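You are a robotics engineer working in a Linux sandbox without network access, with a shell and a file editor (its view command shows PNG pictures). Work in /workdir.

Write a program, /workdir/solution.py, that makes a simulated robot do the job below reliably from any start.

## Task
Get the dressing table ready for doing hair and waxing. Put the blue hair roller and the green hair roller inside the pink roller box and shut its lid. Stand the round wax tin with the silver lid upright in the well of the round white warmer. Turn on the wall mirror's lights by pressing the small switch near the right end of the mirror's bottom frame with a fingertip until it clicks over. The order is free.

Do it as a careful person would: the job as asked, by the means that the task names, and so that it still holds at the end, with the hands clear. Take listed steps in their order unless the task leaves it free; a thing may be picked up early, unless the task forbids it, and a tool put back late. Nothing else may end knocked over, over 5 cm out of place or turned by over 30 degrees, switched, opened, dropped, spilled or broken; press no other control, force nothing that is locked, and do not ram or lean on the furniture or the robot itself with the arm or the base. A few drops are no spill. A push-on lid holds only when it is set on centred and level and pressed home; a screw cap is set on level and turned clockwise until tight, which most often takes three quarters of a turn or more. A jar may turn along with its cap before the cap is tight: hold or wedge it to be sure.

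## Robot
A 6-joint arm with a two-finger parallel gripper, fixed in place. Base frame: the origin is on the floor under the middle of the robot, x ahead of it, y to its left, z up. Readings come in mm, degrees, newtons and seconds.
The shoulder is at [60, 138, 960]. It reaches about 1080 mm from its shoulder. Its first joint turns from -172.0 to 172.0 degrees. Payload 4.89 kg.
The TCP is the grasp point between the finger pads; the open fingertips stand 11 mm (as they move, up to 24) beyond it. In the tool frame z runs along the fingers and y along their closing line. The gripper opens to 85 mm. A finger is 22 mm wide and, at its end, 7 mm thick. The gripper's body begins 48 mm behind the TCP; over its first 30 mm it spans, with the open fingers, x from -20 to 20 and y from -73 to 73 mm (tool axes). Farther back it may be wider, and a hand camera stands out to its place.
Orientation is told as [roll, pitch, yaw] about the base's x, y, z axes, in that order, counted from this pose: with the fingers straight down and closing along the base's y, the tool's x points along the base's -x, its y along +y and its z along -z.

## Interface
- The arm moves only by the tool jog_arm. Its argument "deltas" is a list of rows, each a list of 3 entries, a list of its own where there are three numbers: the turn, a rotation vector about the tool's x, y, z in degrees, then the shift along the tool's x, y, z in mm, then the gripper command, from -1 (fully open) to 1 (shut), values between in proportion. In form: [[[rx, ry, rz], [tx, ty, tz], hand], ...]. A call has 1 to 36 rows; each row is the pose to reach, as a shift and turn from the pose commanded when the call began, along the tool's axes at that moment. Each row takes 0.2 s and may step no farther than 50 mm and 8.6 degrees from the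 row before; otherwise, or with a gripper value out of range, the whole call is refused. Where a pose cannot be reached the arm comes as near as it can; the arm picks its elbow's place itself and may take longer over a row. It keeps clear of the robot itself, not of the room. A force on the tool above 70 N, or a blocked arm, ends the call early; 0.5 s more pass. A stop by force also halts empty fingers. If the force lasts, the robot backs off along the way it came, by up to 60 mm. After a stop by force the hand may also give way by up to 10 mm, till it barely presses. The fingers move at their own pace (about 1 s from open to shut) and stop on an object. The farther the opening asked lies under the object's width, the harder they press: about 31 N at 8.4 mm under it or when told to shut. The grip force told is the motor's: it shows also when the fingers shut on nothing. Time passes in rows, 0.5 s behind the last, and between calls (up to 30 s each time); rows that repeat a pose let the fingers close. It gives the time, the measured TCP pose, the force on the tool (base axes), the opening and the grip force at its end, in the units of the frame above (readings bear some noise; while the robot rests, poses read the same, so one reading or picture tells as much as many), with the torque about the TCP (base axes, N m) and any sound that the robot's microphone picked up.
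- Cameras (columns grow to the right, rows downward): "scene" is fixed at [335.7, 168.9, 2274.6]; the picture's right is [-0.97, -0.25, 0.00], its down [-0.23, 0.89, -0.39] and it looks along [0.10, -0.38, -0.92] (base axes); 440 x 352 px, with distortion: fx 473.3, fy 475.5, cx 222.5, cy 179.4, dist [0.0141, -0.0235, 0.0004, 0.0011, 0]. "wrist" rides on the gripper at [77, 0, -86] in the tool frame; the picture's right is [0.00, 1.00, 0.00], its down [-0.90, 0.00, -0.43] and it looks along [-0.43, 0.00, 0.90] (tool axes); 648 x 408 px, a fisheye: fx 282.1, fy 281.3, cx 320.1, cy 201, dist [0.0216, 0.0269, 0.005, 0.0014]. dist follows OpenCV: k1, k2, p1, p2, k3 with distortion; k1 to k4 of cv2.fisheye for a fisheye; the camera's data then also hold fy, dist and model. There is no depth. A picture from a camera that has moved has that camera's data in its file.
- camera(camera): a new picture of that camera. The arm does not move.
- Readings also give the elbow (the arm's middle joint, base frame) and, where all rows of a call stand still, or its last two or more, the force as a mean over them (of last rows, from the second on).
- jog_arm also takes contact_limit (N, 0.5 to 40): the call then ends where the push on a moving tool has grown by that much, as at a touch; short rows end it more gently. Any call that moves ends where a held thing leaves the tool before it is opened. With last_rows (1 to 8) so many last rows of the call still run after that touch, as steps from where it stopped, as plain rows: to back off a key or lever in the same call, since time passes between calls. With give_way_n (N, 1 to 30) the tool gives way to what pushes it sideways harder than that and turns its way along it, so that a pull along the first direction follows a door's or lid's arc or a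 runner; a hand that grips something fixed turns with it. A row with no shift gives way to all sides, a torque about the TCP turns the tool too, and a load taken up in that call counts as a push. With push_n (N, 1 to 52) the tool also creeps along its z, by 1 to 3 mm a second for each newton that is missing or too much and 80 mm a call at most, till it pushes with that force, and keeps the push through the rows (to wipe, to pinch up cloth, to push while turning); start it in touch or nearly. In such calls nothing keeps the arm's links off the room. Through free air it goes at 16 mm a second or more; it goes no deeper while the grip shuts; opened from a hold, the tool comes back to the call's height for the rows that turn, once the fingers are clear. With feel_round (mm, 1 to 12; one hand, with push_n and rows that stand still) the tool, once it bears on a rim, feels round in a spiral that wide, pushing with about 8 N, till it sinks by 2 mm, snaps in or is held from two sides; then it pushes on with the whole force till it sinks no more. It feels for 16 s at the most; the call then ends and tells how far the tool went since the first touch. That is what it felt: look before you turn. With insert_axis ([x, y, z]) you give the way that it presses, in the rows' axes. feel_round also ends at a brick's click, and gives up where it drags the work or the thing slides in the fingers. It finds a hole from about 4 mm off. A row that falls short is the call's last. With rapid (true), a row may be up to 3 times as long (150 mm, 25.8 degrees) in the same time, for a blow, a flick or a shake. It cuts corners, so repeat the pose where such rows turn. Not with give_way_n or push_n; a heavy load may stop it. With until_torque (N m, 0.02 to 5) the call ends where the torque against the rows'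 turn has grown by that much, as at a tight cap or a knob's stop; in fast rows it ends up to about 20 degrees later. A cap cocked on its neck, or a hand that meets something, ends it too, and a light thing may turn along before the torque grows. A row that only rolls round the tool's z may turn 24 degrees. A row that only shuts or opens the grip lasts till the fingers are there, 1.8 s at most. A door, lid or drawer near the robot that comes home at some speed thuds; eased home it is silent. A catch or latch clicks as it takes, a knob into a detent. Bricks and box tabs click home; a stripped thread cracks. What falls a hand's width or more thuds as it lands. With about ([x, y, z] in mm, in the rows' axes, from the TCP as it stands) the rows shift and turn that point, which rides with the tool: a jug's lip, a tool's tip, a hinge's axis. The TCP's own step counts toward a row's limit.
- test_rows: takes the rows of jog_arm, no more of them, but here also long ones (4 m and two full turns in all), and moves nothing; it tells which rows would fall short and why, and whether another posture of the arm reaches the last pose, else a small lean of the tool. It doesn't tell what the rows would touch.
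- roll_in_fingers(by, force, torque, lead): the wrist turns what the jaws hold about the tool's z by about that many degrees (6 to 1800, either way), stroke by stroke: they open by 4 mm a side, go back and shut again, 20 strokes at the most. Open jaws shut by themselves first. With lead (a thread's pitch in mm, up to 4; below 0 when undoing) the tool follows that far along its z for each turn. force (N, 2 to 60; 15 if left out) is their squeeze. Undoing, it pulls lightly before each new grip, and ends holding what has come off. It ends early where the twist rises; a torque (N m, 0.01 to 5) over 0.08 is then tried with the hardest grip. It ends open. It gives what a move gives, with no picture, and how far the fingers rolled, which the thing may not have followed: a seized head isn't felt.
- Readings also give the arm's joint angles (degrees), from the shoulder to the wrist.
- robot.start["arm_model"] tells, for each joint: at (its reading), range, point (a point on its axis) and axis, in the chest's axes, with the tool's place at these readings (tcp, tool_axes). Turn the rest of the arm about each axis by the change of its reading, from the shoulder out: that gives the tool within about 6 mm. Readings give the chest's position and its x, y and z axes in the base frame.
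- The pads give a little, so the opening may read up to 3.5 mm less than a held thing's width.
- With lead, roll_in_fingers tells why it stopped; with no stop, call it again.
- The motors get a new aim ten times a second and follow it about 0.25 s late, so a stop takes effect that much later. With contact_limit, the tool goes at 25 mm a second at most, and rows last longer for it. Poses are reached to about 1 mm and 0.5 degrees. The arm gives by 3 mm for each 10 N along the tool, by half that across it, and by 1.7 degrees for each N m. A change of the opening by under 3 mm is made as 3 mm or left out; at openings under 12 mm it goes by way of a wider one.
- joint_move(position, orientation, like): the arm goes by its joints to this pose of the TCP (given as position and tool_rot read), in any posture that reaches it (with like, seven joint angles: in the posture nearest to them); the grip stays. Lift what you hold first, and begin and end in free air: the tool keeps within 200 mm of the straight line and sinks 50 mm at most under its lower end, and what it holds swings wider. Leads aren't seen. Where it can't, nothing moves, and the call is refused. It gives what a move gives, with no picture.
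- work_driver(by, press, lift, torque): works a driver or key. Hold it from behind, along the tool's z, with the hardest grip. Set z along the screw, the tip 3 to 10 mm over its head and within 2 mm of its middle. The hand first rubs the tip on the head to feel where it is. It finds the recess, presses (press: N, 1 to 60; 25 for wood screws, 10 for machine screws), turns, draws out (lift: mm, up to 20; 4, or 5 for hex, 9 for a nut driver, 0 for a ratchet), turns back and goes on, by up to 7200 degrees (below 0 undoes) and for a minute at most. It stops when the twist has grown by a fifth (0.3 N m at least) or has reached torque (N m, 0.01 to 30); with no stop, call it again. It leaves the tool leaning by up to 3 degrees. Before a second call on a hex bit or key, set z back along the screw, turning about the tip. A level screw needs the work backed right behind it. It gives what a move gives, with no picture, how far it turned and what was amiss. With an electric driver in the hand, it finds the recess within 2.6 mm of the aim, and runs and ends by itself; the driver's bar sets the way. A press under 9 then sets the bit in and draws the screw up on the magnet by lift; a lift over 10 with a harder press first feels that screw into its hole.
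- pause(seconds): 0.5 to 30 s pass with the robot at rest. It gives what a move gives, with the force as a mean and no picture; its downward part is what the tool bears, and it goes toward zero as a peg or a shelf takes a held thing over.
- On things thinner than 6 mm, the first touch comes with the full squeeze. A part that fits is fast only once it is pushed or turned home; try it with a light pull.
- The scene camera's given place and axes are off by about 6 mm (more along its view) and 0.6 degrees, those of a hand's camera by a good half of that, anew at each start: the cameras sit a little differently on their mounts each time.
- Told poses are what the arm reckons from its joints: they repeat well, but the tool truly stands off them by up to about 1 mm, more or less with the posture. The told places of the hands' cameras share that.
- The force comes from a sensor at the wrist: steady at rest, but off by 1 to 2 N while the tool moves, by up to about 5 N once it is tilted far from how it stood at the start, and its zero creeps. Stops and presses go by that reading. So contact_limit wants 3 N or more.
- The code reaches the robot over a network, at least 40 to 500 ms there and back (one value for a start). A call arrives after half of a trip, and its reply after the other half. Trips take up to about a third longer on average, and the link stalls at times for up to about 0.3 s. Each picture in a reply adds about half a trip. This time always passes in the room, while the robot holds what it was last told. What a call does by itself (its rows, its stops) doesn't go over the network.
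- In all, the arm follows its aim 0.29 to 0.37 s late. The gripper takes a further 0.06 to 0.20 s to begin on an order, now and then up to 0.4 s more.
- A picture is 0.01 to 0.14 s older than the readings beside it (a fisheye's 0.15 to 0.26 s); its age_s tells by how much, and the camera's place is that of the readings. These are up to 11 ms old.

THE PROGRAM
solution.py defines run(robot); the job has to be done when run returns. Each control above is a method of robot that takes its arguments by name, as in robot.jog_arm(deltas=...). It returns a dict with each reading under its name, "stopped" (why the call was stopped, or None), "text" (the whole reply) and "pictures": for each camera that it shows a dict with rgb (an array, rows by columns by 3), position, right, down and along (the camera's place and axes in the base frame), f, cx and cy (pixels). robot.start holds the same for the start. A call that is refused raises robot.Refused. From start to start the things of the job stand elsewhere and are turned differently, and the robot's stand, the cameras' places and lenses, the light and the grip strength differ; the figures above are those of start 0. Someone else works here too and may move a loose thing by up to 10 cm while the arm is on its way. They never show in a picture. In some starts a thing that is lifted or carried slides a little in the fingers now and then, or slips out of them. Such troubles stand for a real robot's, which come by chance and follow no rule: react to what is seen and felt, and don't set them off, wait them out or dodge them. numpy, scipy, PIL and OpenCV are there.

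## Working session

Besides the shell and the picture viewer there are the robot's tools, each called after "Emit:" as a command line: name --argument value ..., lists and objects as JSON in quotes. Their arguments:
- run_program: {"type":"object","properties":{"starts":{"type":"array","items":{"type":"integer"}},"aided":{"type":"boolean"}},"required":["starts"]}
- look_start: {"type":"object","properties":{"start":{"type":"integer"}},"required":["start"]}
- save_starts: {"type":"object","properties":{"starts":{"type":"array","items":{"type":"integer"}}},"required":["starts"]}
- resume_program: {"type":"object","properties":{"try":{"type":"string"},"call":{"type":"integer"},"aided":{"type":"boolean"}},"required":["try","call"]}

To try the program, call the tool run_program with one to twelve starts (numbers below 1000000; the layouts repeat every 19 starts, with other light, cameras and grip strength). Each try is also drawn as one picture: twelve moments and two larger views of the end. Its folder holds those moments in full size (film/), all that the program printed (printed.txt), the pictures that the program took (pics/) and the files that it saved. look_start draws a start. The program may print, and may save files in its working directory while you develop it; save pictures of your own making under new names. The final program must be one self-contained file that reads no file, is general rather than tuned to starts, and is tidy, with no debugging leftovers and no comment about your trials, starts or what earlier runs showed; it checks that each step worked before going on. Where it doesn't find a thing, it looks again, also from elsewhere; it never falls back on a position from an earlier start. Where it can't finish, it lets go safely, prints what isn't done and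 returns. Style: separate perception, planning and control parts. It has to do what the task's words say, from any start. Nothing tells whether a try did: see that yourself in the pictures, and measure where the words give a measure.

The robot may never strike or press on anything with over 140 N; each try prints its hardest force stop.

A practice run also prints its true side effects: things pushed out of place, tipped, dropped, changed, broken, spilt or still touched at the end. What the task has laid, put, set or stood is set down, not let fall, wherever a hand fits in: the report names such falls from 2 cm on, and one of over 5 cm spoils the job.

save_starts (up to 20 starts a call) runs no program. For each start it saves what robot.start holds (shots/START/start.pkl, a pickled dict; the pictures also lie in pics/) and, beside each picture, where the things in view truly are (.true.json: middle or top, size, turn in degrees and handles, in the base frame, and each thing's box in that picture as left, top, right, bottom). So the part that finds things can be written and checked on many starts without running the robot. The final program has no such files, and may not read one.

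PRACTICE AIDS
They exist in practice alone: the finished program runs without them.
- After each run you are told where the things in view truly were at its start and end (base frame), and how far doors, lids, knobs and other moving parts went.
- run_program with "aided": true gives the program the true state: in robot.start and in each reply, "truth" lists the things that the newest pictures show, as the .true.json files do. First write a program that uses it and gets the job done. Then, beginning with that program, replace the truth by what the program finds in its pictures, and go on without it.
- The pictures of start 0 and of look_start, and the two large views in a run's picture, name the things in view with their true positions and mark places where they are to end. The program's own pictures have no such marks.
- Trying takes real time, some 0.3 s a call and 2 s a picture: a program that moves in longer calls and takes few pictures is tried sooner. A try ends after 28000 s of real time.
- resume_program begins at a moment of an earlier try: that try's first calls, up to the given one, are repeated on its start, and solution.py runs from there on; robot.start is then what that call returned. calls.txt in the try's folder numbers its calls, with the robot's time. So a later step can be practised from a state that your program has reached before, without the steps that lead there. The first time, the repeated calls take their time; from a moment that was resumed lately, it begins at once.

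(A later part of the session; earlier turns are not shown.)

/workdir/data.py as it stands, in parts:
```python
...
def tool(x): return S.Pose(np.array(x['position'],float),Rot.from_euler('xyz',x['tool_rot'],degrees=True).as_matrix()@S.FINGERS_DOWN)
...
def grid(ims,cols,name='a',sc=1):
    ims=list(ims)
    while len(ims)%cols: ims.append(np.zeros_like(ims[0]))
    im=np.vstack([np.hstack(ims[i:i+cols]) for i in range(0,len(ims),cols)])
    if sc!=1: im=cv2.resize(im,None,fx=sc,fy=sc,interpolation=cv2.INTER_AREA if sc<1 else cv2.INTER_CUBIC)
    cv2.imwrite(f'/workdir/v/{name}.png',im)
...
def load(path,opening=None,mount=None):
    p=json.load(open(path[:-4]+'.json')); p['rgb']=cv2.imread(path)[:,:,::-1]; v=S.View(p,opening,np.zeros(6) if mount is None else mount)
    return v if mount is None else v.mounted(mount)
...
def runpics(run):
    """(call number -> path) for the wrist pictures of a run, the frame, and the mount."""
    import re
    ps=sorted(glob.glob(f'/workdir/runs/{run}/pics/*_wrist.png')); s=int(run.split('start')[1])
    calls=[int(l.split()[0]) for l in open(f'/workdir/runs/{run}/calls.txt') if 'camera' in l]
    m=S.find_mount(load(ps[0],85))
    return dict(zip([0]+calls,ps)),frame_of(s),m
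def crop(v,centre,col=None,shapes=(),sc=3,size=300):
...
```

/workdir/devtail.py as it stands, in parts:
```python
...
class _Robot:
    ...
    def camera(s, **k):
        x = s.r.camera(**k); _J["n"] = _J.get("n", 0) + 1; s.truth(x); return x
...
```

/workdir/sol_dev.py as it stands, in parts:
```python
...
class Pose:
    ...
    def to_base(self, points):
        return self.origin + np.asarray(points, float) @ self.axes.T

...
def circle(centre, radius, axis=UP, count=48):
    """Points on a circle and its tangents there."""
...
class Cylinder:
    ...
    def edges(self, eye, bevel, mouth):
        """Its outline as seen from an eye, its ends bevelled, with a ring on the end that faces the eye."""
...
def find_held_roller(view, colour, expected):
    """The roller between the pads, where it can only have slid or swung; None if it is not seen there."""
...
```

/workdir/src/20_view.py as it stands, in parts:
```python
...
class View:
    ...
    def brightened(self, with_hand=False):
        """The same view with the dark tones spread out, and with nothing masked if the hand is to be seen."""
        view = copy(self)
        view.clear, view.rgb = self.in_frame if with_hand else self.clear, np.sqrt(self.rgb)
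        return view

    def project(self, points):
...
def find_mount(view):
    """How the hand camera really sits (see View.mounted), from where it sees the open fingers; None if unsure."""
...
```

Emit:
run_program --starts '[7,8,9,10,11,12,13,14,15,16,17,18]' --aided true

```text
start 7: the program ran to its end; ended at 134 s after 71 calls; force stops 0; side effects: none; picture: runs/011_start7/film.png
truly, at the start (base frame, mm): hair roller middle [721.0, 91.0, 811.0], turned 55.0 degrees; roller box top [832.0, -68.0, 827.0], turned -135.0 degrees; hair roller middle [738.0, 34.0, 811.0], turned -18.0 degrees; roller box lid middle [909.0, -145.0, 903.0], turned to 100.0 degrees (shut 0.0, open 100.0); honey wax tin middle [594.0, -14.0, 816.0], turned -135.0 degrees; wax warmer well top [693.0, -226.0, 815.0], turned -135.0 degrees; mirror light switch middle [513.0, -635.0, 1110.0], turned to -0.0 degrees (shut 0.0, open 40.0)
truly, at the end (base frame, mm): hair roller middle [837.0, -29.0, 860.0], turned 55.0 degrees; roller box top [832.0, -68.0, 827.0], turned -135.0 degrees; hair roller middle [789.0, -85.0, 860.0], turned -8.0 degrees; roller box lid middle [831.0, -67.0, 882.0], turned to -0.0 degrees (shut 0.0, open 100.0); honey wax tin middle [694.0, -226.0, 851.0], turned -135.0 degrees; mirror light switch middle [508.0, -640.0, 1110.0], turned to 39.9 degrees (shut 0.0, open 40.0); honey wax tin lid middle [694.0, -226.0, 883.0], turned -135.0 degrees; roller box switch middle [717.0, -34.0, 805.0], turned to 0.0 degrees (shut 0.0, open 40.0); wax warmer dial middle [635.0, -168.0, 820.0], turned to 0.0 degrees (shut 0.0, open 180.0); hair roller middle [849.0, -85.0, 860.0], turned -135.0 degrees; hair roller middle [891.0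, -42.0, 860.0], turned -135.0 degrees; hot roller box middle [820.0, -56.0, 812.0], turned -135.0 degrees; press-on nail stand middle [488.0, -92.0, 789.0], turned -55.0 degrees; wax warmer middle [693.0, -226.0, 822.0], turned -135.0 degrees; curling clamp middle [475.0, -255.0, 822.0], turned to -0.0 degrees (shut 0.0, open 18.0); hot roller box cord middle [929.0, -141.0, 835.0]
truly, parts that move: roller box lid turns from 0 (shut) to 100 (open) degrees: 100 at the start, -0 to 100 on the way, -0 at the end; mirror light switch turns from 0 (shut) to 40 (open) degrees: -0 at the start, -0 to 39.9 on the way, 39.9 at the end; wax warmer dial turns from 0 (shut) to 180 (open) degrees: 0 at the start, 0 to 0 on the way, 0 at the end; curling clamp turns from 0 (shut) to 18 (open) degrees: -0 at the start, -0 to -0 on the way, -0 at the end; roller box switch turns from 0 (shut) to 40 (open) degrees: 0 at the start, 0 to 0 on the way, 0 at the end; wide dresser drawer slides from 0 (shut) to 336 (open) mm: 0 at the start, 0 to 0 on the way, 0 at the end; lower right linen door turns from 0 (shut) to 100 (open) degrees: 0 at the start, 0 to 0 on the way, 0 at the end; curling iron key slides from 0 (shut) to 3 (open) mm: -0 at the start, -0 to -0 on the way, -0 at the end
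All done.

start 8: the program ran to its end; ended at 154 s after 71 calls; force stops 0; side effects: none; picture: runs/011_start8/film.png
truly, at the start (base frame, mm): hair roller middle [650.0, 134.0, 811.0], turned 89.0 degrees; roller box top [797.0, -103.0, 827.0], turned -135.0 degrees; hair roller middle [705.0, -13.0, 811.0], turned 46.0 degrees; roller box lid middle [873.0, -180.0, 903.0], turned to 100.0 degrees (shut 0.0, open 100.0); honey wax tin middle [559.0, -49.0, 816.0], turned -135.0 degrees; wax warmer well top [658.0, -262.0, 815.0], turned -135.0 degrees; mirror light switch middle [477.0, -671.0, 1110.0], turned to -0.0 degrees (shut 0.0, open 40.0)
truly, at the end (base frame, mm): hair roller middle [800.0, -66.0, 860.0], turned 89.0 degrees; roller box top [797.0, -103.0, 827.0], turned -135.0 degrees; hair roller middle [752.0, -122.0, 860.0], turned -23.0 degrees; roller box lid middle [795.0, -102.0, 882.0], turned to -0.0 degrees (shut 0.0, open 100.0); honey wax tin middle [658.0, -263.0, 851.0], turned -135.0 degrees; honey wax tin lid middle [658.0, -263.0, 883.0], turned -135.0 degrees; roller box switch middle [682.0, -69.0, 805.0], turned to 0.0 degrees (shut 0.0, open 40.0); wax warmer dial middle [599.0, -203.0, 820.0], turned to 0.0 degrees (shut 0.0, open 180.0); hair roller middle [813.0, -120.0, 860.0], turned -135.0 degrees; hair roller middle [856.0, -78.0, 860.0], turned -135.0 degrees; hot roller box middle [785.0, -92.0, 812.0], turned -135.0 degrees; press-on nail stand middle [453.0, -127.0, 789.0], turned -55.0 degrees; wax warmer middle [657.0, -262.0, 822.0], turned -135.0 degrees; curling clamp middle [439.0, -291.0, 822.0], turned to -0.0 degrees (shut 0.0, open 18.0); hot roller box cord middle [894.0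, -177.0, 835.0]; curling iron middle [444.0, -295.0, 797.0], turned -135.0 degrees
truly, parts that move: roller box lid turns from 0 (shut) to 100 (open) degrees: 100 at the start, -0 to 100 on the way, -0 at the end; mirror light switch turns from 0 (shut) to 40 (open) degrees: -0 at the start, -0 to 39.9 on the way, 39.9 at the end; wax warmer dial turns from 0 (shut) to 180 (open) degrees: 0 at the start, 0 to 0 on the way, 0 at the end; curling clamp turns from 0 (shut) to 18 (open) degrees: -0 at the start, -0 to -0 on the way, -0 at the end; roller box switch turns from 0 (shut) to 40 (open) degrees: 0 at the start, 0 to 0 on the way, 0 at the end; wide dresser drawer slides from 0 (shut) to 336 (open) mm: 0 at the start, 0 to 0 on the way, 0 at the end; lower right linen door turns from 0 (shut) to 100 (open) degrees: 0 at the start, 0 to 0 on the way, 0 at the end; curling iron key slides from 0 (shut) to 3 (open) mm: -0 at the start, -0 to -0 on the way, -0 at the end
All done.

start 9: the program ran to its end; ended at 153 s after 71 calls; force stops 0; side effects: none; picture: runs/011_start9/film.png
truly, at the start (base frame, mm): hair roller middle [439.0, 508.0, 811.0], turned -79.0 degrees; roller box top [587.0, 440.0, 827.0], turned -90.0 degrees; hair roller middle [435.0, 387.0, 811.0], turned -176.0 degrees; roller box lid middle [695.0, 440.0, 903.0], turned to 100.0 degrees (shut 0.0, open 100.0); honey wax tin middle [380.0, 310.0, 816.0], turned -90.0 degrees; wax warmer well top [600.0, 230.0, 815.0], turned -90.0 degrees
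truly, at the end (base frame, mm): hair roller middle [562.0, 472.0, 860.0], turned -90.0 degrees; roller box top [587.0, 440.0, 827.0], turned -90.0 degrees; hair roller middle [570.0, 400.0, 860.0], turned 165.0 degrees; roller box lid middle [585.0, 440.0, 882.0], turned to -0.0 degrees (shut 0.0, open 100.0); honey wax tin middle [601.0, 232.0, 851.0], turned -94.0 degrees; mirror light switch middle [762.0, -193.0, 1110.0], turned to 39.9 degrees (shut 0.0, open 40.0); honey wax tin lid middle [601.0, 232.0, 883.0], turned -94.0 degrees; roller box switch middle [482.0, 383.0, 805.0], turned to 0.0 degrees (shut 0.0, open 40.0); wax warmer dial middle [517.0, 231.0, 820.0], turned to 0.0 degrees (shut 0.0, open 180.0); hair roller middle [610.0, 440.0, 860.0], turned -90.0 degrees; press-on nail stand middle [360.0, 180.0, 789.0], turned -10.0 degrees; hot roller box middle [570.0, 440.0, 812.0], turned -90.0 degrees; wax warmer middle [600.0, 231.0, 822.0], turned -90.0 degrees; curling clamp middle [466.0, 55.0, 822.0], turned to -0.0 degrees (shut 0.0, open 18.0); hot roller box cord middle [707.0, 457.0, 835.0]; curling iron middle [472.0, 55.0, 797.0], turned -90.0 degrees
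truly, parts that move: roller box lid turns from 0 (shut) to 100 (open) degrees: 100 at the start, -0 to 100 on the way, -0 at the end; roller box switch turns from 0 (shut) to 40 (open) degrees: 0 at the start, 0 to 0 on the way, 0 at the end; wax warmer dial turns from 0 (shut) to 180 (open) degrees: 0 at the start, 0 to 0 on the way, 0 at the end; curling clamp turns from 0 (shut) to 18 (open) degrees: -0 at the start, -0 to -0 on the way, -0 at the end; wide dresser drawer slides from 0 (shut) to 336 (open) mm: 0 at the start, 0 to 0 on the way, 0 at the end; curling iron key slides from 0 (shut) to 3 (open) mm: -0 at the start, -0 to -0 on the way, -0 at the end; mirror light switch turns from 0 (shut) to 40 (open) degrees: -0 at the start, -0 to 39.9 on the way, 39.9 at the end; nail lamp key slides from 0 (shut) to 3 (open) mm: -0 at the start, -0 to -0 on the way, -0 at the end
All done.

start 10: the program ran to its end; ended at 131 s after 71 calls; force stops 0; side effects: none; picture: runs/011_start10/film.png
truly, at the start (base frame, mm): hair roller middle [640.0, 84.0, 811.0], turned -40.0 degrees; roller box top [761.0, -139.0, 827.0], turned -135.0 degrees; hair roller middle [559.0, 31.0, 811.0], turned -167.0 degrees; roller box lid middle [838.0, -216.0, 903.0], turned to 100.0 degrees (shut 0.0, open 100.0); honey wax tin middle [523.0, -85.0, 816.0], turned -135.0 degrees; wax warmer well top [622.0, -297.0, 815.0], turned -135.0 degrees
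truly, at the end (base frame, mm): hair roller middle [765.0, -100.0, 860.0], turned -81.0 degrees; roller box top [761.0, -139.0, 827.0], turned -135.0 degrees; hair roller middle [717.0, -155.0, 860.0], turned -168.0 degrees; roller box lid middle [760.0, -137.0, 882.0], turned to -0.0 degrees (shut 0.0, open 100.0); honey wax tin middle [624.0, -296.0, 851.0], turned -135.0 degrees; mirror light switch middle [437.0, -710.0, 1110.0], turned to 39.9 degrees (shut 0.0, open 40.0); honey wax tin lid middle [624.0, -296.0, 883.0], turned -135.0 degrees; roller box switch middle [647.0, -105.0, 805.0], turned to 0.0 degrees (shut 0.0, open 40.0); wax warmer dial middle [565.0, -238.0, 820.0], turned to 0.0 degrees (shut 0.0, open 180.0); hair roller middle [778.0, -155.0, 860.0], turned -135.0 degrees; press-on nail stand middle [417.0, -163.0, 789.0], turned -55.0 degrees; hot roller box middle [750.0, -127.0, 812.0], turned -135.0 degrees; hair roller middle [820.0, -113.0, 860.0], turned -135.0 degrees; wax warmer middle [623.0, -296.0, 822.0], turned -135.0 degrees; curling clamp middle [404.0, -326.0, 822.0], turned to -0.0 degrees (shut 0.0, open 18.0); hot roller box cord middle [859.0, -212.0, 835.0]
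truly, parts that move: roller box lid turns from 0 (shut) to 100 (open) degrees: 100 at the start, -0 to 100 on the way, -0 at the end; wax warmer dial turns from 0 (shut) to 180 (open) degrees: 0 at the start, 0 to 0 on the way, 0 at the end; curling clamp turns from 0 (shut) to 18 (open) degrees: -0 at the start, -0 to -0 on the way, -0 at the end; roller box switch turns from 0 (shut) to 40 (open) degrees: 0 at the start, 0 to 0 on the way, 0 at the end; wide dresser drawer slides from 0 (shut) to 336 (open) mm: 0 at the start, 0 to 0 on the way, 0 at the end; lower right linen door turns from 0 (shut) to 100 (open) degrees: 0 at the start, 0 to 0 on the way, 0 at the end; curling iron key slides from 0 (shut) to 3 (open) mm: -0 at the start, -0 to -0 on the way, -0 at the end; mirror light switch turns from 0 (shut) to 40 (open) degrees: -0 at the start, -0 to 39.9 on the way, 39.9 at the end
All done.

start 11: the program ran to its end; ended at 216 s after 99 calls; force stops 0; side effects: none; picture: runs/011_start11/film.png
truly, at the start (base frame, mm): hair roller middle [590.0, -38.0, 811.0], turned 74.0 degrees; roller box top [761.0, -139.0, 827.0], turned -135.0 degrees; hair roller middle [604.0, 31.0, 811.0], turned -150.0 degrees; roller box lid middle [838.0, -216.0, 903.0], turned to 100.0 degrees (shut 0.0, open 100.0); honey wax tin middle [523.0, -85.0, 816.0], turned -135.0 degrees; wax warmer well top [622.0, -297.0, 815.0], turned -135.0 degrees
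truly, at the end (base frame, mm): hair roller middle [764.0, -103.0, 860.0], turned 156.0 degrees; roller box top [761.0, -139.0, 827.0], turned -135.0 degrees; hair roller middle [714.0, -160.0, 860.0], turned -148.0 degrees; roller box lid middle [760.0, -137.0, 882.0], turned to -0.0 degrees (shut 0.0, open 100.0); honey wax tin middle [624.0, -298.0, 851.0], turned -135.0 degrees; honey wax tin lid middle [624.0, -298.0, 883.0], turned -135.0 degrees; roller box switch middle [647.0, -105.0, 805.0], turned to 0.0 degrees (shut 0.0, open 40.0); wax warmer dial middle [564.0, -239.0, 820.0], turned to 0.0 degrees (shut 0.0, open 180.0); hair roller middle [778.0, -155.0, 860.0], turned -135.0 degrees; press-on nail stand middle [417.0, -163.0, 789.0], turned -55.0 degrees; hot roller box middle [750.0, -127.0, 812.0], turned -135.0 degrees; hair roller middle [820.0, -113.0, 860.0], turned -135.0 degrees; wax warmer middle [623.0, -297.0, 822.0], turned -135.0 degrees; curling clamp middle [404.0, -326.0, 822.0], turned to -0.0 degrees (shut 0.0, open 18.0); hot roller box cord middle [859.0, -212.0, 835.0]; curling iron middle [408.0, -330.0, 797.0], turned -135.0 degrees
truly, parts that move: roller box lid turns from 0 (shut) to 100 (open) degrees: 100 at the start, -0 to 100 on the way, -0 at the end; wax warmer dial turns from 0 (shut) to 180 (open) degrees: 0 at the start, 0 to 0 on the way, 0 at the end; curling clamp turns from 0 (shut) to 18 (open) degrees: -0 at the start, -0 to -0 on the way, -0 at the end; roller box switch turns from 0 (shut) to 40 (open) degrees: 0 at the start, 0 to 0 on the way, 0 at the end; wide dresser drawer slides from 0 (shut) to 336 (open) mm: 0 at the start, 0 to 0 on the way, 0 at the end; lower right linen door turns from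 0 (shut) to 100 (open) degrees: 0 at the start, 0 to 0 on the way, 0 at the end; curling iron key slides from 0 (shut) to 3 (open) mm: -0 at the start, -0 to -0 on the way, -0 at the end; hair dryer switch turns from 0 (shut) to 40 (open) degrees: -0 at the start, -0 to -0 on the way, -0 at the end
green roller: it did not come to rest in the box
All done.

start 12: the program ran to its end; ended at 148 s after 70 calls; force stops 0; side effects: none; picture: runs/011_start12/film.png
truly, at the start (base frame, mm): hair roller middle [650.0, 12.0, 811.0], turned 29.0 degrees; roller box top [797.0, -103.0, 827.0], turned -135.0 degrees; hair roller middle [521.0, 14.0, 811.0], turned -147.0 degrees; roller box lid middle [873.0, -180.0, 903.0], turned to 100.0 degrees (shut 0.0, open 100.0); honey wax tin middle [559.0, -49.0, 816.0], turned -135.0 degrees; wax warmer well top [658.0, -262.0, 815.0], turned -135.0 degrees; mirror light switch middle [477.0, -671.0, 1110.0], turned to -0.0 degrees (shut 0.0, open 40.0)
truly, at the end (base frame, mm): hair roller middle [797.0, -62.0, 860.0], turned 40.0 degrees; hair roller middle [751.0, -109.0, 860.0], turned -135.0 degrees; roller box lid middle [795.0, -102.0, 882.0], turned to -0.0 degrees (shut 0.0, open 100.0); honey wax tin middle [659.0, -262.0, 851.0], turned -135.0 degrees; mirror light switch middle [473.0, -675.0, 1110.0], turned to 39.9 degrees (shut 0.0, open 40.0); honey wax tin lid middle [659.0, -262.0, 883.0], turned -135.0 degrees; roller box switch middle [682.0, -69.0, 805.0], turned to 0.0 degrees (shut 0.0, open 40.0); wax warmer dial middle [599.0, -203.0, 820.0], turned to 0.0 degrees (shut 0.0, open 180.0); hair roller middle [813.0, -120.0, 860.0], turned -135.0 degrees; press-on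 nail stand middle [453.0, -127.0, 789.0], turned -55.0 degrees; hot roller box middle [785.0, -92.0, 812.0], turned -135.0 degrees; wax warmer middle [658.0, -262.0, 822.0], turned -135.0 degrees; curling clamp middle [439.0, -291.0, 822.0], turned to -0.0 degrees (shut 0.0, open 18.0); hot roller box cord middle [894.0, -177.0, 835.0]; curling iron middle [444.0, -295.0, 797.0], turned -135.0 degrees; hot roller box plug middle [933.0, -240.0, 897.0], turned -135.0 degrees
truly, parts that move: roller box lid turns from 0 (shut) to 100 (open) degrees: 100 at the start, -0 to 100 on the way, -0 at the end; mirror light switch turns from 0 (shut) to 40 (open) degrees: -0 at the start, -0 to 39.9 on the way, 39.9 at the end; wax warmer dial turns from 0 (shut) to 180 (open) degrees: 0 at the start, 0 to 0 on the way, 0 at the end; curling clamp turns from 0 (shut) to 18 (open) degrees: -0 at the start, -0 to -0 on the way, -0 at the end; roller box switch turns from 0 (shut) to 40 (open) degrees: 0 at the start, 0 to 0 on the way, 0 at the end; wide dresser drawer slides from 0 (shut) to 336 (open) mm: 0 at the start, 0 to 0 on the way, 0 at the end; curling iron key slides from 0 (shut) to 3 (open) mm: -0 at the start, -0 to -0 on the way, -0 at the end; nail lamp key slides from 0 (shut) to 3 (open) mm: -0 at the start, -0 to -0 on the way, -0 at the end
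All done.

start 13: the program ran to its end; ended at 142 s after 70 calls; force stops 0; side effects: none; picture: runs/011_start13/film.png
truly, at the start (base frame, mm): hair roller middle [307.0, 559.0, 811.0], turned 19.0 degrees; roller box top [587.0, 490.0, 827.0], turned -90.0 degrees; hair roller middle [455.0, 510.0, 811.0], turned -26.0 degrees; roller box lid middle [695.0, 490.0, 903.0], turned to 100.0 degrees (shut 0.0, open 100.0); honey wax tin middle [380.0, 360.0, 816.0], turned -90.0 degrees; wax warmer well top [600.0, 280.0, 815.0], turned -90.0 degrees
truly, at the end (base frame, mm): hair roller middle [563.0, 519.0, 860.0], turned -20.0 degrees; hair roller middle [555.0, 452.0, 860.0], turned -25.0 degrees; roller box lid middle [585.0, 490.0, 882.0], turned to -0.0 degrees (shut 0.0, open 100.0); honey wax tin middle [601.0, 280.0, 851.0], turned -90.0 degrees; mirror light switch middle [762.0, -143.0, 1110.0], turned to 39.9 degrees (shut 0.0, open 40.0); honey wax tin lid middle [601.0, 280.0, 883.0], turned -90.0 degrees; roller box switch middle [482.0, 433.0, 805.0], turned to 0.0 degrees (shut 0.0, open 40.0); wax warmer dial middle [517.0, 280.0, 820.0], turned to 0.0 degrees (shut 0.0, open 180.0); hair roller middle [610.0, 490.0, 860.0], turned -90.0 degrees; press-on nail stand middle [360.0, 230.0, 789.0], turned -10.0 degrees; hot roller box middle [570.0, 490.0, 812.0], turned -90.0 degrees; hair roller middle [610.0, 550.0, 860.0], turned -90.0 degrees; wax warmer middle [600.0, 280.0, 822.0], turned -90.0 degrees; curling clamp middle [466.0, 105.0, 822.0], turned to -0.0 degrees (shut 0.0, open 18.0); hot roller box cord middle [707.0, 507.0, 835.0]; curling iron middle [472.0, 105.0, 797.0], turned -90.0 degrees
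truly, parts that move: roller box lid turns from 0 (shut) to 100 (open) degrees: 100 at the start, -0 to 100 on the way, -0 at the end; roller box switch turns from 0 (shut) to 40 (open) degrees: 0 at the start, 0 to 0 on the way, 0 at the end; wax warmer dial turns from 0 (shut) to 180 (open) degrees: 0 at the start, 0 to 0 on the way, 0 at the end; curling clamp turns from 0 (shut) to 18 (open) degrees: -0 at the start, -0 to -0 on the way, -0 at the end; wide dresser drawer slides from 0 (shut) to 336 (open) mm: 0 at the start, 0 to 0 on the way, 0 at the end; lower right linen door turns from 0 (shut) to 100 (open) degrees: 0 at the start, 0 to 0 on the way, 0 at the end; curling iron key slides from 0 (shut) to 3 (open) mm: -0 at the start, -0 to -0 on the way, -0 at the end; mirror light switch turns from 0 (shut) to 40 (open) degrees: -0 at the start, -0 to 39.9 on the way, 39.9 at the end
All done.

start 14: the program ran to its end; ended at 161 s after 71 calls; force stops 0; side effects: none; picture: runs/011_start14/film.png
truly, at the start (base frame, mm): hair roller middle [432.0, 620.0, 811.0], turned 39.0 degrees; roller box top [587.0, 540.0, 827.0], turned -90.0 degrees; hair roller middle [412.0, 515.0, 811.0], turned 89.0 degrees; roller box lid middle [695.0, 540.0, 903.0], turned to 100.0 degrees (shut 0.0, open 100.0); honey wax tin middle [380.0, 410.0, 816.0], turned -90.0 degrees; wax warmer well top [600.0, 330.0, 815.0], turned -90.0 degrees; mirror light switch middle [762.0, -87.0, 1110.0], turned to -0.0 degrees (shut 0.0, open 40.0); nail lamp key middle [585.0, -195.0, 872.0], slid to -0.0 (shut 0.0, open 3.0); hair dryer middle [420.0, -65.0, 820.0], turned -90.0 degrees
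truly, at the end (base frame, mm): hair roller middle [561.0, 572.0, 860.0], turned -12.0 degrees; roller box top [587.0, 540.0, 827.0], turned -90.0 degrees; hair roller middle [568.0, 500.0, 860.0], turned 68.0 degrees; roller box lid middle [585.0, 540.0, 882.0], turned to -0.0 degrees (shut 0.0, open 100.0); honey wax tin middle [606.0, 331.0, 851.0], turned -90.0 degrees; mirror light switch middle [762.0, -93.0, 1110.0], turned to 39.9 degrees (shut 0.0, open 40.0); honey wax tin lid middle [606.0, 331.0, 883.0], turned -90.0 degrees; roller box switch middle [482.0, 483.0, 805.0], turned to 0.0 degrees (shut 0.0, open 40.0); wax warmer dial middle [518.0, 330.0, 820.0], turned to 0.0 degrees (shut 0.0, open 180.0); hair roller middle [610.0, 540.0, 860.0], turned -90.0 degrees; hair roller middle [610.0, 600.0, 860.0], turned -90.0 degrees; hot roller box middle [570.0, 540.0, 812.0], turned -90.0 degrees; press-on nail stand middle [360.0, 280.0, 789.0], turned -10.0 degrees; wax warmer middle [600.0, 330.0, 822.0], turned -90.0 degrees; curling clamp middle [466.0, 155.0, 822.0], turned to -0.0 degrees (shut 0.0, open 18.0); hot roller box cord middle [707.0, 557.0, 835.0]
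truly, parts that move: roller box lid turns from 0 (shut) to 100 (open) degrees: 100 at the start, -0 to 100 on the way, -0 at the end; mirror light switch turns from 0 (shut) to 40 (open) degrees: -0 at the start, -0 to 39.9 on the way, 39.9 at the end; nail lamp key slides from 0 (shut) to 3 (open) mm: -0 at the start, -0 to -0 on the way, -0 at the end; roller box switch turns from 0 (shut) to 40 (open) degrees: 0 at the start, 0 to 0 on the way, 0 at the end; wax warmer dial turns from 0 (shut) to 180 (open) degrees: 0 at the start, 0 to 0 on the way, 0 at the end; curling clamp turns from 0 (shut) to 18 (open) degrees: -0 at the start, -0 to -0 on the way, -0 at the end; wide dresser drawer slides from 0 (shut) to 336 (open) mm: 0 at the start, 0 to 0 on the way, 0 at the end; curling iron key slides from 0 (shut) to 3 (open) mm: -0 at the start, -0 to -0 on the way, -0 at the end
All done.

start 15: the program ran to its end; ended at 139 s after 71 calls; force stops 0; side effects: none; picture: runs/011_start15/film.png
truly, at the start (base frame, mm): hair roller middle [544.0, 36.0, 811.0], turned 30.0 degrees; roller box top [797.0, -103.0, 827.0], turned -135.0 degrees; hair roller middle [609.0, 25.0, 811.0], turned 7.0 degrees; roller box lid middle [873.0, -180.0, 903.0], turned to 100.0 degrees (shut 0.0, open 100.0); honey wax tin middle [559.0, -49.0, 816.0], turned -135.0 degrees; wax warmer well top [658.0, -262.0, 815.0], turned -135.0 degrees; mirror light switch middle [477.0, -671.0, 1110.0], turned to -0.0 degrees (shut 0.0, open 40.0)
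truly, at the end (base frame, mm): hair roller middle [804.0, -71.0, 860.0], turned 30.0 degrees; roller box top [797.0, -103.0, 827.0], turned -135.0 degrees; hair roller middle [746.0, -121.0, 860.0], turned 57.0 degrees; roller box lid middle [795.0, -102.0, 882.0], turned to -0.0 degrees (shut 0.0, open 100.0); honey wax tin middle [659.0, -261.0, 851.0], turned -135.0 degrees; mirror light switch middle [473.0, -675.0, 1110.0], turned to 39.9 degrees (shut 0.0, open 40.0); honey wax tin lid middle [659.0, -261.0, 883.0], turned -135.0 degrees; roller box switch middle [682.0, -69.0, 805.0], turned to 0.0 degrees (shut 0.0, open 40.0); wax warmer dial middle [600.0, -203.0, 820.0], turned to 0.0 degrees (shut 0.0, open 180.0); hair roller middle [813.0, -120.0, 860.0], turned -135.0 degrees; hair roller middle [856.0, -78.0, 860.0], turned -135.0 degrees; hot roller box middle [785.0, -92.0, 812.0], turned -135.0 degrees; press-on nail stand middle [453.0, -127.0, 789.0], turned -55.0 degrees; wax warmer middle [658.0, -261.0, 822.0], turned -135.0 degrees; curling clamp middle [439.0, -291.0, 822.0], turned to -0.0 degrees (shut 0.0, open 18.0); hot roller box cord middle [894.0, -177.0, 835.0]
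truly, parts that move: roller box lid turns from 0 (shut) to 100 (open) degrees: 100 at the start, -0 to 100 on the way, -0 at the end; mirror light switch turns from 0 (shut) to 40 (open) degrees: -0 at the start, -0 to 39.9 on the way, 39.9 at the end; wax warmer dial turns from 0 (shut) to 180 (open) degrees: 0 at the start, 0 to 0 on the way, 0 at the end; curling clamp turns from 0 (shut) to 18 (open) degrees: -0 at the start, -0 to -0 on the way, -0 at the end; roller box switch turns from 0 (shut) to 40 (open) degrees: 0 at the start, 0 to 0 on the way, 0 at the end; wide dresser drawer slides from 0 (shut) to 336 (open) mm: 0 at the start, 0 to 0 on the way, 0 at the end; curling iron key slides from 0 (shut) to 3 (open) mm: -0 at the start, -0 to -0 on the way, -0 at the end; nail lamp key slides from 0 (shut) to 3 (open) mm: -0 at the start, -0 to -0 on the way, -0 at the end
All done.

start 16: the program ran to its end; ended at 137 s after 70 calls; force stops 0; side effects: none; picture: runs/011_start16/film.png
truly, at the start (base frame, mm): hair roller middle [719.0, -39.0, 811.0], turned 116.0 degrees; roller box top [832.0, -139.0, 827.0], turned -135.0 degrees; hair roller middle [698.0, 28.0, 811.0], turned 48.0 degrees; roller box lid middle [909.0, -216.0, 903.0], turned to 100.0 degrees (shut 0.0, open 100.0); honey wax tin middle [594.0, -85.0, 816.0], turned -135.0 degrees; wax warmer well top [693.0, -297.0, 815.0], turned -135.0 degrees; mirror light switch middle [512.0, -706.0, 1110.0], turned to -0.0 degrees (shut 0.0, open 40.0)
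truly, at the end (base frame, mm): hair roller middle [834.0, -101.0, 860.0], turned 115.0 degrees; hair roller middle [779.0, -156.0, 860.0], turned 47.0 degrees; roller box lid middle [831.0, -138.0, 882.0], turned to -0.0 degrees (shut 0.0, open 100.0); honey wax tin middle [692.0, -298.0, 851.0], turned -135.0 degrees; honey wax tin lid middle [692.0, -298.0, 883.0], turned -135.0 degrees; roller box switch middle [717.0, -105.0, 805.0], turned to 0.0 degrees (shut 0.0, open 40.0); wax warmer dial middle [634.0, -239.0, 820.0], turned to 0.0 degrees (shut 0.0, open 180.0); hair roller middle [849.0, -156.0, 860.0], turned -135.0 degrees; press-on nail stand middle [488.0, -163.0, 789.0], turned -55.0 degrees; hot roller box middle [820.0, -127.0, 812.0], turned -135.0 degrees; hair roller middle [891.0, -113.0, 860.0], turned -135.0 degrees; wax warmer middle [692.0, -298.0, 822.0], turned -135.0 degrees; curling clamp middle [475.0, -326.0, 822.0], turned to -0.0 degrees (shut 0.0, open 18.0); hot roller box cord middle [929.0, -212.0, 835.0]; curling iron middle [479.0, -330.0, 797.0], turned -135.0 degrees; hot roller box plug middle [968.0, -275.0, 897.0], turned -135.0 degrees
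truly, parts that move: roller box lid turns from 0 (shut) to 100 (open) degrees: 100 at the start, -0 to 100 on the way, -0 at the end; mirror light switch turns from 0 (shut) to 40 (open) degrees: -0 at the start, -0 to 39.9 on the way, 39.9 at the end; wax warmer dial turns from 0 (shut) to 180 (open) degrees: 0 at the start, 0 to 0 on the way, 0 at the end; curling clamp turns from 0 (shut) to 18 (open) degrees: -0 at the start, -0 to -0 on the way, -0 at the end; roller box switch turns from 0 (shut) to 40 (open) degrees: 0 at the start, 0 to 0 on the way, 0 at the end; wide dresser drawer slides from 0 (shut) to 336 (open) mm: 0 at the start, 0 to 0 on the way, 0 at the end; curling iron key slides from 0 (shut) to 3 (open) mm: -0 at the start, -0 to -0 on the way, -0 at the end; nail lamp key slides from 0 (shut) to 3 (open) mm: -0 at the start, -0 to -0 on the way, -0 at the end
All done.

start 17: the program ran to its end; ended at 298 s after 158 calls; force stops 0; side effects: none; picture: runs/011_start17/film.png
truly, at the start (base frame, mm): hair roller middle [738.0, 88.0, 811.0], turned 2.0 degrees; roller box top [797.0, -103.0, 827.0], turned -135.0 degrees; hair roller middle [452.0, -29.0, 811.0], turned 38.0 degrees; roller box lid middle [873.0, -180.0, 903.0], turned to 100.0 degrees (shut 0.0, open 100.0); honey wax tin middle [559.0, -49.0, 816.0], turned -135.0 degrees; wax warmer well top [658.0, -262.0, 815.0], turned -135.0 degrees
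truly, at the end (base frame, mm): hair roller middle [799.0, -65.0, 860.0], turned -68.0 degrees; roller box top [797.0, -103.0, 827.0], turned -135.0 degrees; hair roller middle [756.0, -99.0, 856.0], turned 42.0 degrees; roller box lid middle [803.0, -110.0, 896.0], turned to 14.3 degrees (shut 0.0, open 100.0); honey wax tin middle [659.0, -262.0, 851.0], turned -129.0 degrees; honey wax tin lid middle [659.0, -262.0, 883.0], turned -129.0 degrees; roller box switch middle [682.0, -69.0, 805.0], turned to 0.0 degrees (shut 0.0, open 40.0); wax warmer dial middle [600.0, -203.0, 820.0], turned to 0.0 degrees (shut 0.0, open 180.0); hair roller middle [813.0, -120.0, 860.0], turned -135.0 degrees; hot roller box middle [785.0, -92.0, 812.0], turned -135.0 degrees; hair roller middle [856.0, -78.0, 860.0], turned -135.0 degrees; press-on nail stand middle [453.0, -127.0, 789.0], turned -55.0 degrees; wax warmer middle [658.0, -261.0, 822.0], turned -135.0 degrees; curling clamp middle [439.0, -291.0, 822.0], turned to -0.0 degrees (shut 0.0, open 18.0); hot roller box cord middle [894.0, -177.0, 835.0]; curling iron middle [444.0, -295.0, 797.0], turned -135.0 degrees
truly, parts that move: roller box lid turns from 0 (shut) to 100 (open) degrees: 100 at the start, 14.3 to 100 on the way, 14.3 at the end; wax warmer dial turns from 0 (shut) to 180 (open) degrees: 0 at the start, 0 to 0 on the way, 0 at the end; curling clamp turns from 0 (shut) to 18 (open) degrees: -0 at the start, -0 to -0 on the way, -0 at the end; roller box switch turns from 0 (shut) to 40 (open) degrees: 0 at the start, 0 to 0 on the way, 0 at the end; lower right linen door turns from 0 (shut) to 100 (open) degrees: 0 at the start, 0 to 0 on the way, 0 at the end; wide dresser drawer slides from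 0 (shut) to 336 (open) mm: 0 at the start, 0 to 0 on the way, 0 at the end; curling iron key slides from 0 (shut) to 3 (open) mm: -0 at the start, -0 to -0 on the way, -0 at the end; mirror light switch turns from 0 (shut) to 40 (open) degrees: -0 at the start, -0 to 39.9 on the way, 39.9 at the end
green roller: it is not seen inside the box
green roller: there is no room for the fingers
green roller: it is not seen inside the box
green roller: there is no room for the fingers
green roller: it is not seen inside the box
lid: the lid did not come down all the way
lid: the lid did not come down all the way
lid: the lid did not come down all the way
wax tin: stopped in row 8: the held thing left the tool; the commanded pose is now the measured one
wax tin: stopped in row 6: the held thing left the tool; the commanded pose is now the measured one
wax tin: stopped in row 7: the held thing left the tool; the commanded pose is now the measured one
Not done: green roller, lid.

start 18: the program ran to its end; ended at 134 s after 71 calls; force stops 0; side effects: none; picture: runs/011_start18/film.png
truly, at the start (base frame, mm): hair roller middle [407.0, 394.0, 811.0], turned -176.0 degrees; roller box top [587.0, 440.0, 827.0], turned -90.0 degrees; hair roller middle [318.0, 511.0, 811.0], turned 104.0 degrees; roller box lid middle [695.0, 440.0, 903.0], turned to 100.0 degrees (shut 0.0, open 100.0); honey wax tin middle [380.0, 310.0, 816.0], turned -90.0 degrees; wax warmer well top [600.0, 230.0, 815.0], turned -90.0 degrees; mirror light switch middle [762.0, -187.0, 1110.0], turned to -0.0 degrees (shut 0.0, open 40.0)
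truly, at the end (base frame, mm): hair roller middle [562.0, 469.0, 860.0], turned 141.0 degrees; hair roller middle [562.0, 410.0, 860.0], turned 108.0 degrees; roller box lid middle [585.0, 440.0, 882.0], turned to -0.0 degrees (shut 0.0, open 100.0); honey wax tin middle [600.0, 229.0, 851.0], turned -90.0 degrees; mirror light switch middle [762.0, -193.0, 1110.0], turned to 39.9 degrees (shut 0.0, open 40.0); honey wax tin lid middle [600.0, 229.0, 883.0], turned -90.0 degrees; roller box switch middle [482.0, 383.0, 805.0], turned to 0.0 degrees (shut 0.0, open 40.0); wax warmer dial middle [517.0, 229.0, 820.0], turned to 0.0 degrees (shut 0.0, open 180.0); hair roller middle [610.0, 440.0, 860.0], turned -90.0 degrees; press-on nail stand middle [360.0, 180.0, 789.0], turned -10.0 degrees; hot roller box middle [570.0, 440.0, 812.0], turned -90.0 degrees; hair roller middle [610.0, 500.0, 860.0], turned -90.0 degrees; wax warmer middle [600.0, 229.0, 822.0], turned -90.0 degrees; curling clamp middle [466.0, 55.0, 822.0], turned to -0.0 degrees (shut 0.0, open 18.0); curling iron middle [472.0, 55.0, 797.0], turned -90.0 degrees; hot roller box cord middle [707.0, 457.0, 835.0]
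truly, parts that move: roller box lid turns from 0 (shut) to 100 (open) degrees: 100 at the start, -0 to 100 on the way, -0 at the end; mirror light switch turns from 0 (shut) to 40 (open) degrees: -0 at the start, -0 to 39.9 on the way, 39.9 at the end; roller box switch turns from 0 (shut) to 40 (open) degrees: 0 at the start, 0 to 0 on the way, 0 at the end; wax warmer dial turns from 0 (shut) to 180 (open) degrees: 0 at the start, 0 to 0 on the way, 0 at the end; curling clamp turns from 0 (shut) to 18 (open) degrees: -0 at the start, -0 to -0 on the way, -0 at the end; wide dresser drawer slides from 0 (shut) to 336 (open) mm: 0 at the start, 0 to 0 on the way, 0 at the end; lower right linen door turns from 0 (shut) to 100 (open) degrees: 0 at the start, 0 to 0 on the way, 0 at the end; curling iron key slides from 0 (shut) to 3 (open) mm: -0 at the start, -0 to -0 on the way, -0 at the end
All done.
```

```bash
cd /workdir; grep -v "find \(rose\|purple\|tin\) \|fit_box" runs/011_start17/log.txt | cut -c1-150 | sed -n 14,70p; echo; grep -v "find \(rose\|purple\|tin\) \|fit_box" runs/011_start11/log.txt | cut -c1-150 | sed -n 22,62p
```

```text
[ 27.2 c10]    jog [-27.1, 29.3, 919.3] w 31.6 31.0 F [0.1, 1.1, -0.1]  
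[ 27.2 c11]    TRUE roller [-26, 29, 891] t0
[ 27.2 c11] find_held_roller blue -> [-24.7, 29.9, 890.4] tilt 0 (0.6s)
[ 29.3 c12]    jog [-27.1, 29.3, 919.3] w 31.6 31.5 F [0.0, 0.9, 0.2]  
[ 32.5 c13]    jog [-26.2, 28.4, 888.0] w 31.6 31.2 F [1.1, -0.4, 1.1] touch 
[ 32.5 c13] land -> 0.09 
[ 37.6 c17]    TRUE roller [-26, 28, 860] t0
[ 37.6 c17] find green -> None 
[ 37.6 c17] find blue -> [-25.7, 29.4, 860.0] tilt 0 
[ 37.6 c17] plan_grasp green -> [-298.4, -190.9, 839.5] y-45 p0 56.00 (0.4s)
[ 41.9 c19] find blue -> None 
[ 41.9 c19] find green -> [-296.8, -190.4, 811.0] tilt 0 
[ 41.9 c19] plan_grasp green -> [-296.8, -190.4, 839.5] y-45 p0 56.00 (0.3s)
[ 49.3 c22]    jog [-296.6, -190.0, 840.1] w 31.6 33.2 F [0.6, 0.0, 0.9]  
[ 49.3 c22] plan_stowing green -> [-18.5, -42.2, 889.1] y-45 p0 (1.1s)
[ 55.0 c23]    jog [-18.4, -42.1, 919.8] w 31.6 32.9 F [0.6, 0.0, 0.4]  
[ 55.0 c24]    TRUE roller [-18, -42, 891] t0
[ 55.0 c24] find_held_roller green -> [-6.7, -42.6, 877.7] tilt 17 (0.5s)
[ 55.0 c24] plan_stowing green -> [-48.5, -36.0, 896.7] y-45 p-17 (1.1s)
[ 58.5 c25]    jog [-48.7, -35.9, 919.6] w 31.3 32.1 F [0.1, -0.6, 0.1]  
[ 62.0 c26]    jog [-48.7, -35.9, 889.2] w 31.3 32.4 F [0.2, -0.3, 0.8]  
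[ 62.0 c26] land -> None 
[ 64.0 c27]    jog [-48.1, -36.5, 919.7] w 31.3 31.9 F [-0.1, 0.4, -0.5]  
[ 65.7 c28]    jog [-48.5, -36.2, 927.4] w 31.3 32.2 F [0.2, 0.1, -0.5]  
[ 65.7 c29]    TRUE roller [-40, -36, 900] t18
[ 65.7 c29] find_held_roller green -> [-18.5, -36.5, 887.7] tilt 13 (0.6s)
[ 65.7 c29] plan_stowing green -> [-62.7, -30.2, 892.1] y-45 p-30 (1.2s)
[ 69.2 c30]    jog [-62.5, -30.1, 927.2] w 31.3 32.0 F [0.9, 0.1, -0.5]  
[ 73.3 c31]    jog [-62.9, -30.0, 885.6] w 31.3 32.1 F [0.4, 0.9, 0.6] touch 
[ 73.3 c31] land -> -6.53 
[ 78.5 c35]    TRUE roller [-36, -26, 853] t68
[ 78.5 c35] find blue -> [-25.8, 29.7, 860.0] tilt 0 
[ 78.5 c35] find green -> [-37.1, -25.2, 845.0] tilt 90 (0.3s)
[ 81.6 c37] find blue -> [-25.6, 29.7, 860.0] tilt 0 
[ 81.6 c37] find green -> [-37.3, -23.4, 845.0] tilt 90 (0.4s)
[ 84.7 c39] find blue -> [-25.6, 28.7, 860.0] tilt 0 
[ 84.7 c39] find green -> [-36.8, -27.2, 842.9] tilt 77 (0.6s)
[ 87.8 c41] find blue -> [-25.8, 29.4, 860.0] tilt 0 
[ 87.8 c41] find green -> [-37.2, -25.4, 845.0] tilt 90 (0.6s)
[ 87.8 c41] plan_grasp green -> [-59.7, -25.1, 856.8] y-46 p-22 56.00 
[ 92.1 c43] find blue -> None 
[ 92.1 c43] find green -> [-21.1, -26.0, 845.0] tilt 90 (0.4s)
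[ 98.8 c47] find blue -> [-25.7, 29.3, 860.0] tilt 0 
[ 98.8 c47] find green -> [-37.2, -25.4, 845.0] tilt 90 (0.3s)
[101.6 c49] find blue -> [-26.0, 30.0, 860.0] tilt 0 
[101.6 c49] find green -> [-37.5, -23.2, 845.0] tilt 90 (0.5s)
[104.8 c51] find blue -> [-25.7, 28.7, 860.0] tilt 0 
[104.8 c51] find green -> [-37.1, -27.6, 842.7] tilt 78 (0.6s)
[108.1 c53] find blue -> [-25.8, 29.7, 860.0] tilt 0 
[108.1 c53] find green -> [-37.2, -25.2, 845.0] tilt 90 (0.3s)
[108.1 c53] plan_grasp green -> [-59.8, -24.0, 856.8] y-48 p-22 56.00 
[112.2 c55] find blue -> None (0.3s)
[112.2 c55] find green -> [-21.5, -26.2, 845.0] tilt 90 (0.5s)
[119.2 c59] find blue -> [-25.7, 29.5, 860.0] tilt 0 
[119.2 c59] find green -> [-37.1, -25.3, 845.0] tilt 90 
[122.0 c61] find blue -> [-25.8, 29.7, 860.0] tilt 0 
[122.0 c61] find green -> [-37.7, -23.9, 845.0] tilt 90 (0.4s)

[ 39.3 c17] find blue -> [-24.0, 27.0, 860.0] tilt 0 
[ 39.3 c17] plan_grasp green -> [-231.8, 9.7, 839.5] y-47 p0 56.00 (0.4s)
[ 43.5 c19] find blue -> None 
[ 43.5 c19] find green -> [-231.8, 8.2, 811.0] tilt 0 
[ 43.5 c19] plan_grasp green -> [-231.8, 8.2, 839.5] y-47 p0 56.00 (0.4s)
[ 50.9 c22]    jog [-231.2, 8.6, 839.5] w 32.0 32.5 F [0.1, -0.4, 0.7]  
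[ 50.9 c22] plan_stowing green -> [-24.1, -49.7, 888.5] y-45 p0 (1.1s)
[ 55.8 c23]    jog [-25.0, -50.1, 919.8] w 32.0 33.6 F [-0.1, 0.0, -0.4]  
[ 55.8 c24]    TRUE roller [-25, -50, 892] t1
[ 55.8 c24] find_held_roller green -> [-10.5, -50.3, 875.7] tilt 22 (0.5s)
[ 55.8 c24] plan_stowing green -> [-54.7, -31.8, 895.4] y-45 p-23 (1.0s)
[ 59.9 c25]    jog [-54.7, -31.5, 919.8] w 32.0 32.9 F [0.7, 1.5, 2.1]  
[ 63.5 c26]    jog [-54.9, -31.6, 888.0] w 32.0 33.2 F [0.9, 1.3, 2.7]  
[ 63.5 c26] land -> None 
[ 65.6 c27]    jog [-54.9, -32.5, 919.4] w 32.0 33.0 F [0.8, 1.3, 1.8]  
[ 67.5 c28]    jog [-54.5, -31.7, 926.3] w 32.0 33.3 F [1.0, 1.3, 1.7]  
[ 67.5 c29]    TRUE roller [-43, -32, 900] t22
[ 67.5 c29] find_held_roller green -> [-21.0, -32.3, 889.3] tilt 5 (0.4s)
[ 67.5 c29] plan_stowing green -> [-61.5, -31.5, 893.7] y-45 p-28 (1.1s)
[ 71.0 c30]    jog [-61.7, -31.2, 926.4] w 32.0 33.5 F [1.3, 1.3, 2.1]  
[ 75.1 c31]    jog [-61.4, -31.5, 886.6] w 32.0 33.3 F [0.6, 1.2, 4.9]  
[ 75.1 c31] land -> None 
[ 77.2 c32]    jog [-61.7, -31.4, 925.2] w 32.0 33.3 F [1.4, 1.3, 1.8]  
[ 79.1 c33]    jog [-60.8, -32.1, 925.1] w 32.0 33.1 F [1.1, 1.7, 2.1]  
[ 79.1 c34]    TRUE roller [-47, -32, 900] t28
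[ 79.1 c34] find_held_roller green -> [-24.5, -32.8, 891.2] tilt 2 (0.4s)
[ 81.4 c35]    jog [-61.7, -31.5, 925.2] w 32.0 33.0 F [0.6, 1.7, 2.1]  
[ 85.3 c36]    jog [-61.9, -31.2, 886.5] w 32.0 32.6 F [0.3, 1.5, 5.4]  
[ 85.3 c36] land -> None 
[ 87.4 c37]    jog [-61.9, -30.9, 924.3] w 32.0 33.1 F [0.6, 1.4, 1.6]  
[ 90.9 c38]    jog [-231.3, 8.6, 868.6] w 32.0 33.5 F [-0.2, -0.7, 0.1]  
[ 90.9 c39]    TRUE roller [-232, 8, 840] t0
[ 90.9 c39] find_held_roller green -> [-214.2, 7.7, 821.7] tilt 28 (0.3s)
[ 94.9 c40]    jog [-231.9, 8.4, 839.4] w 32.0 33.4 F [-0.2, -0.4, 0.5] touch 
[ 94.9 c40] land -> -0.13 
[101.2 c44]    TRUE roller [-232, 8, 811] t0
[101.2 c44] find blue -> None 
[101.2 c44] find green -> [-233.6, 7.6, 811.0] tilt 0 
[104.7 c46] find blue -> [-23.6, 26.8, 860.0] tilt 0 
[104.7 c46] find green -> None 
[104.7 c46] plan_grasp green -> [-233.6, 7.6, 839.5] y-47 p0 56.00 (0.4s)
```

```bash
cd /workdir; cat > t18.py <<'E'
from data import *
from t13 import held
ims=[]
for run,cs in (('011_start17',(24,29)),('011_start11',(24,29))):
    P,F,m=runpics(run)
    ms=[x for x in (S.find_mount(load(P[c],85)) for c in sorted(P)[:3]) if x is not None]; m=np.median(ms,axis=0); print(np.round(ms,1))
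    for c in cs:
        v=load(P[c],31,m); e=S.Cylinder(v.tool.to_base([0,0,28.5]),v.tool.axes[:,2],16,62); r=S.find_held_roller(v,'green',e)
        for thing in (e,r):
            b=v.brightened(True); ctr=v.tool.to_base([0,0,14]); im=crop(b,ctr,None,[],sc=1.9,size=360); q0=v.project(ctr)
            if thing is not None:
              for q in v.project(thing.edges(v.camera.origin,*S.ROLLER_LOOKS)[0]): cv2.circle(im,tuple(int(x) for x in ((q-q0)*1.9+180).round()),1,(0,0,255),-1)
            ims.append(im)
grid(ims,4)
E
python t18.py
```

```text
[[ 1.9  1.4 -3.4 -0.  -0.2 -0. ]
 [ 1.5  1.6 -3.4  0.1 -0.1 -0.1]
 [ 1.5  1.6 -3.4  0.  -0.1 -0.1]]
[[-0.8 -0.1 -4.6 -0.1 -0.1 -0.3]
 [-1.3  0.3 -4.8  0.2  0.2 -0.4]
 [-1.1 -0.1 -4.6  0.   0.1 -0.4]]
```

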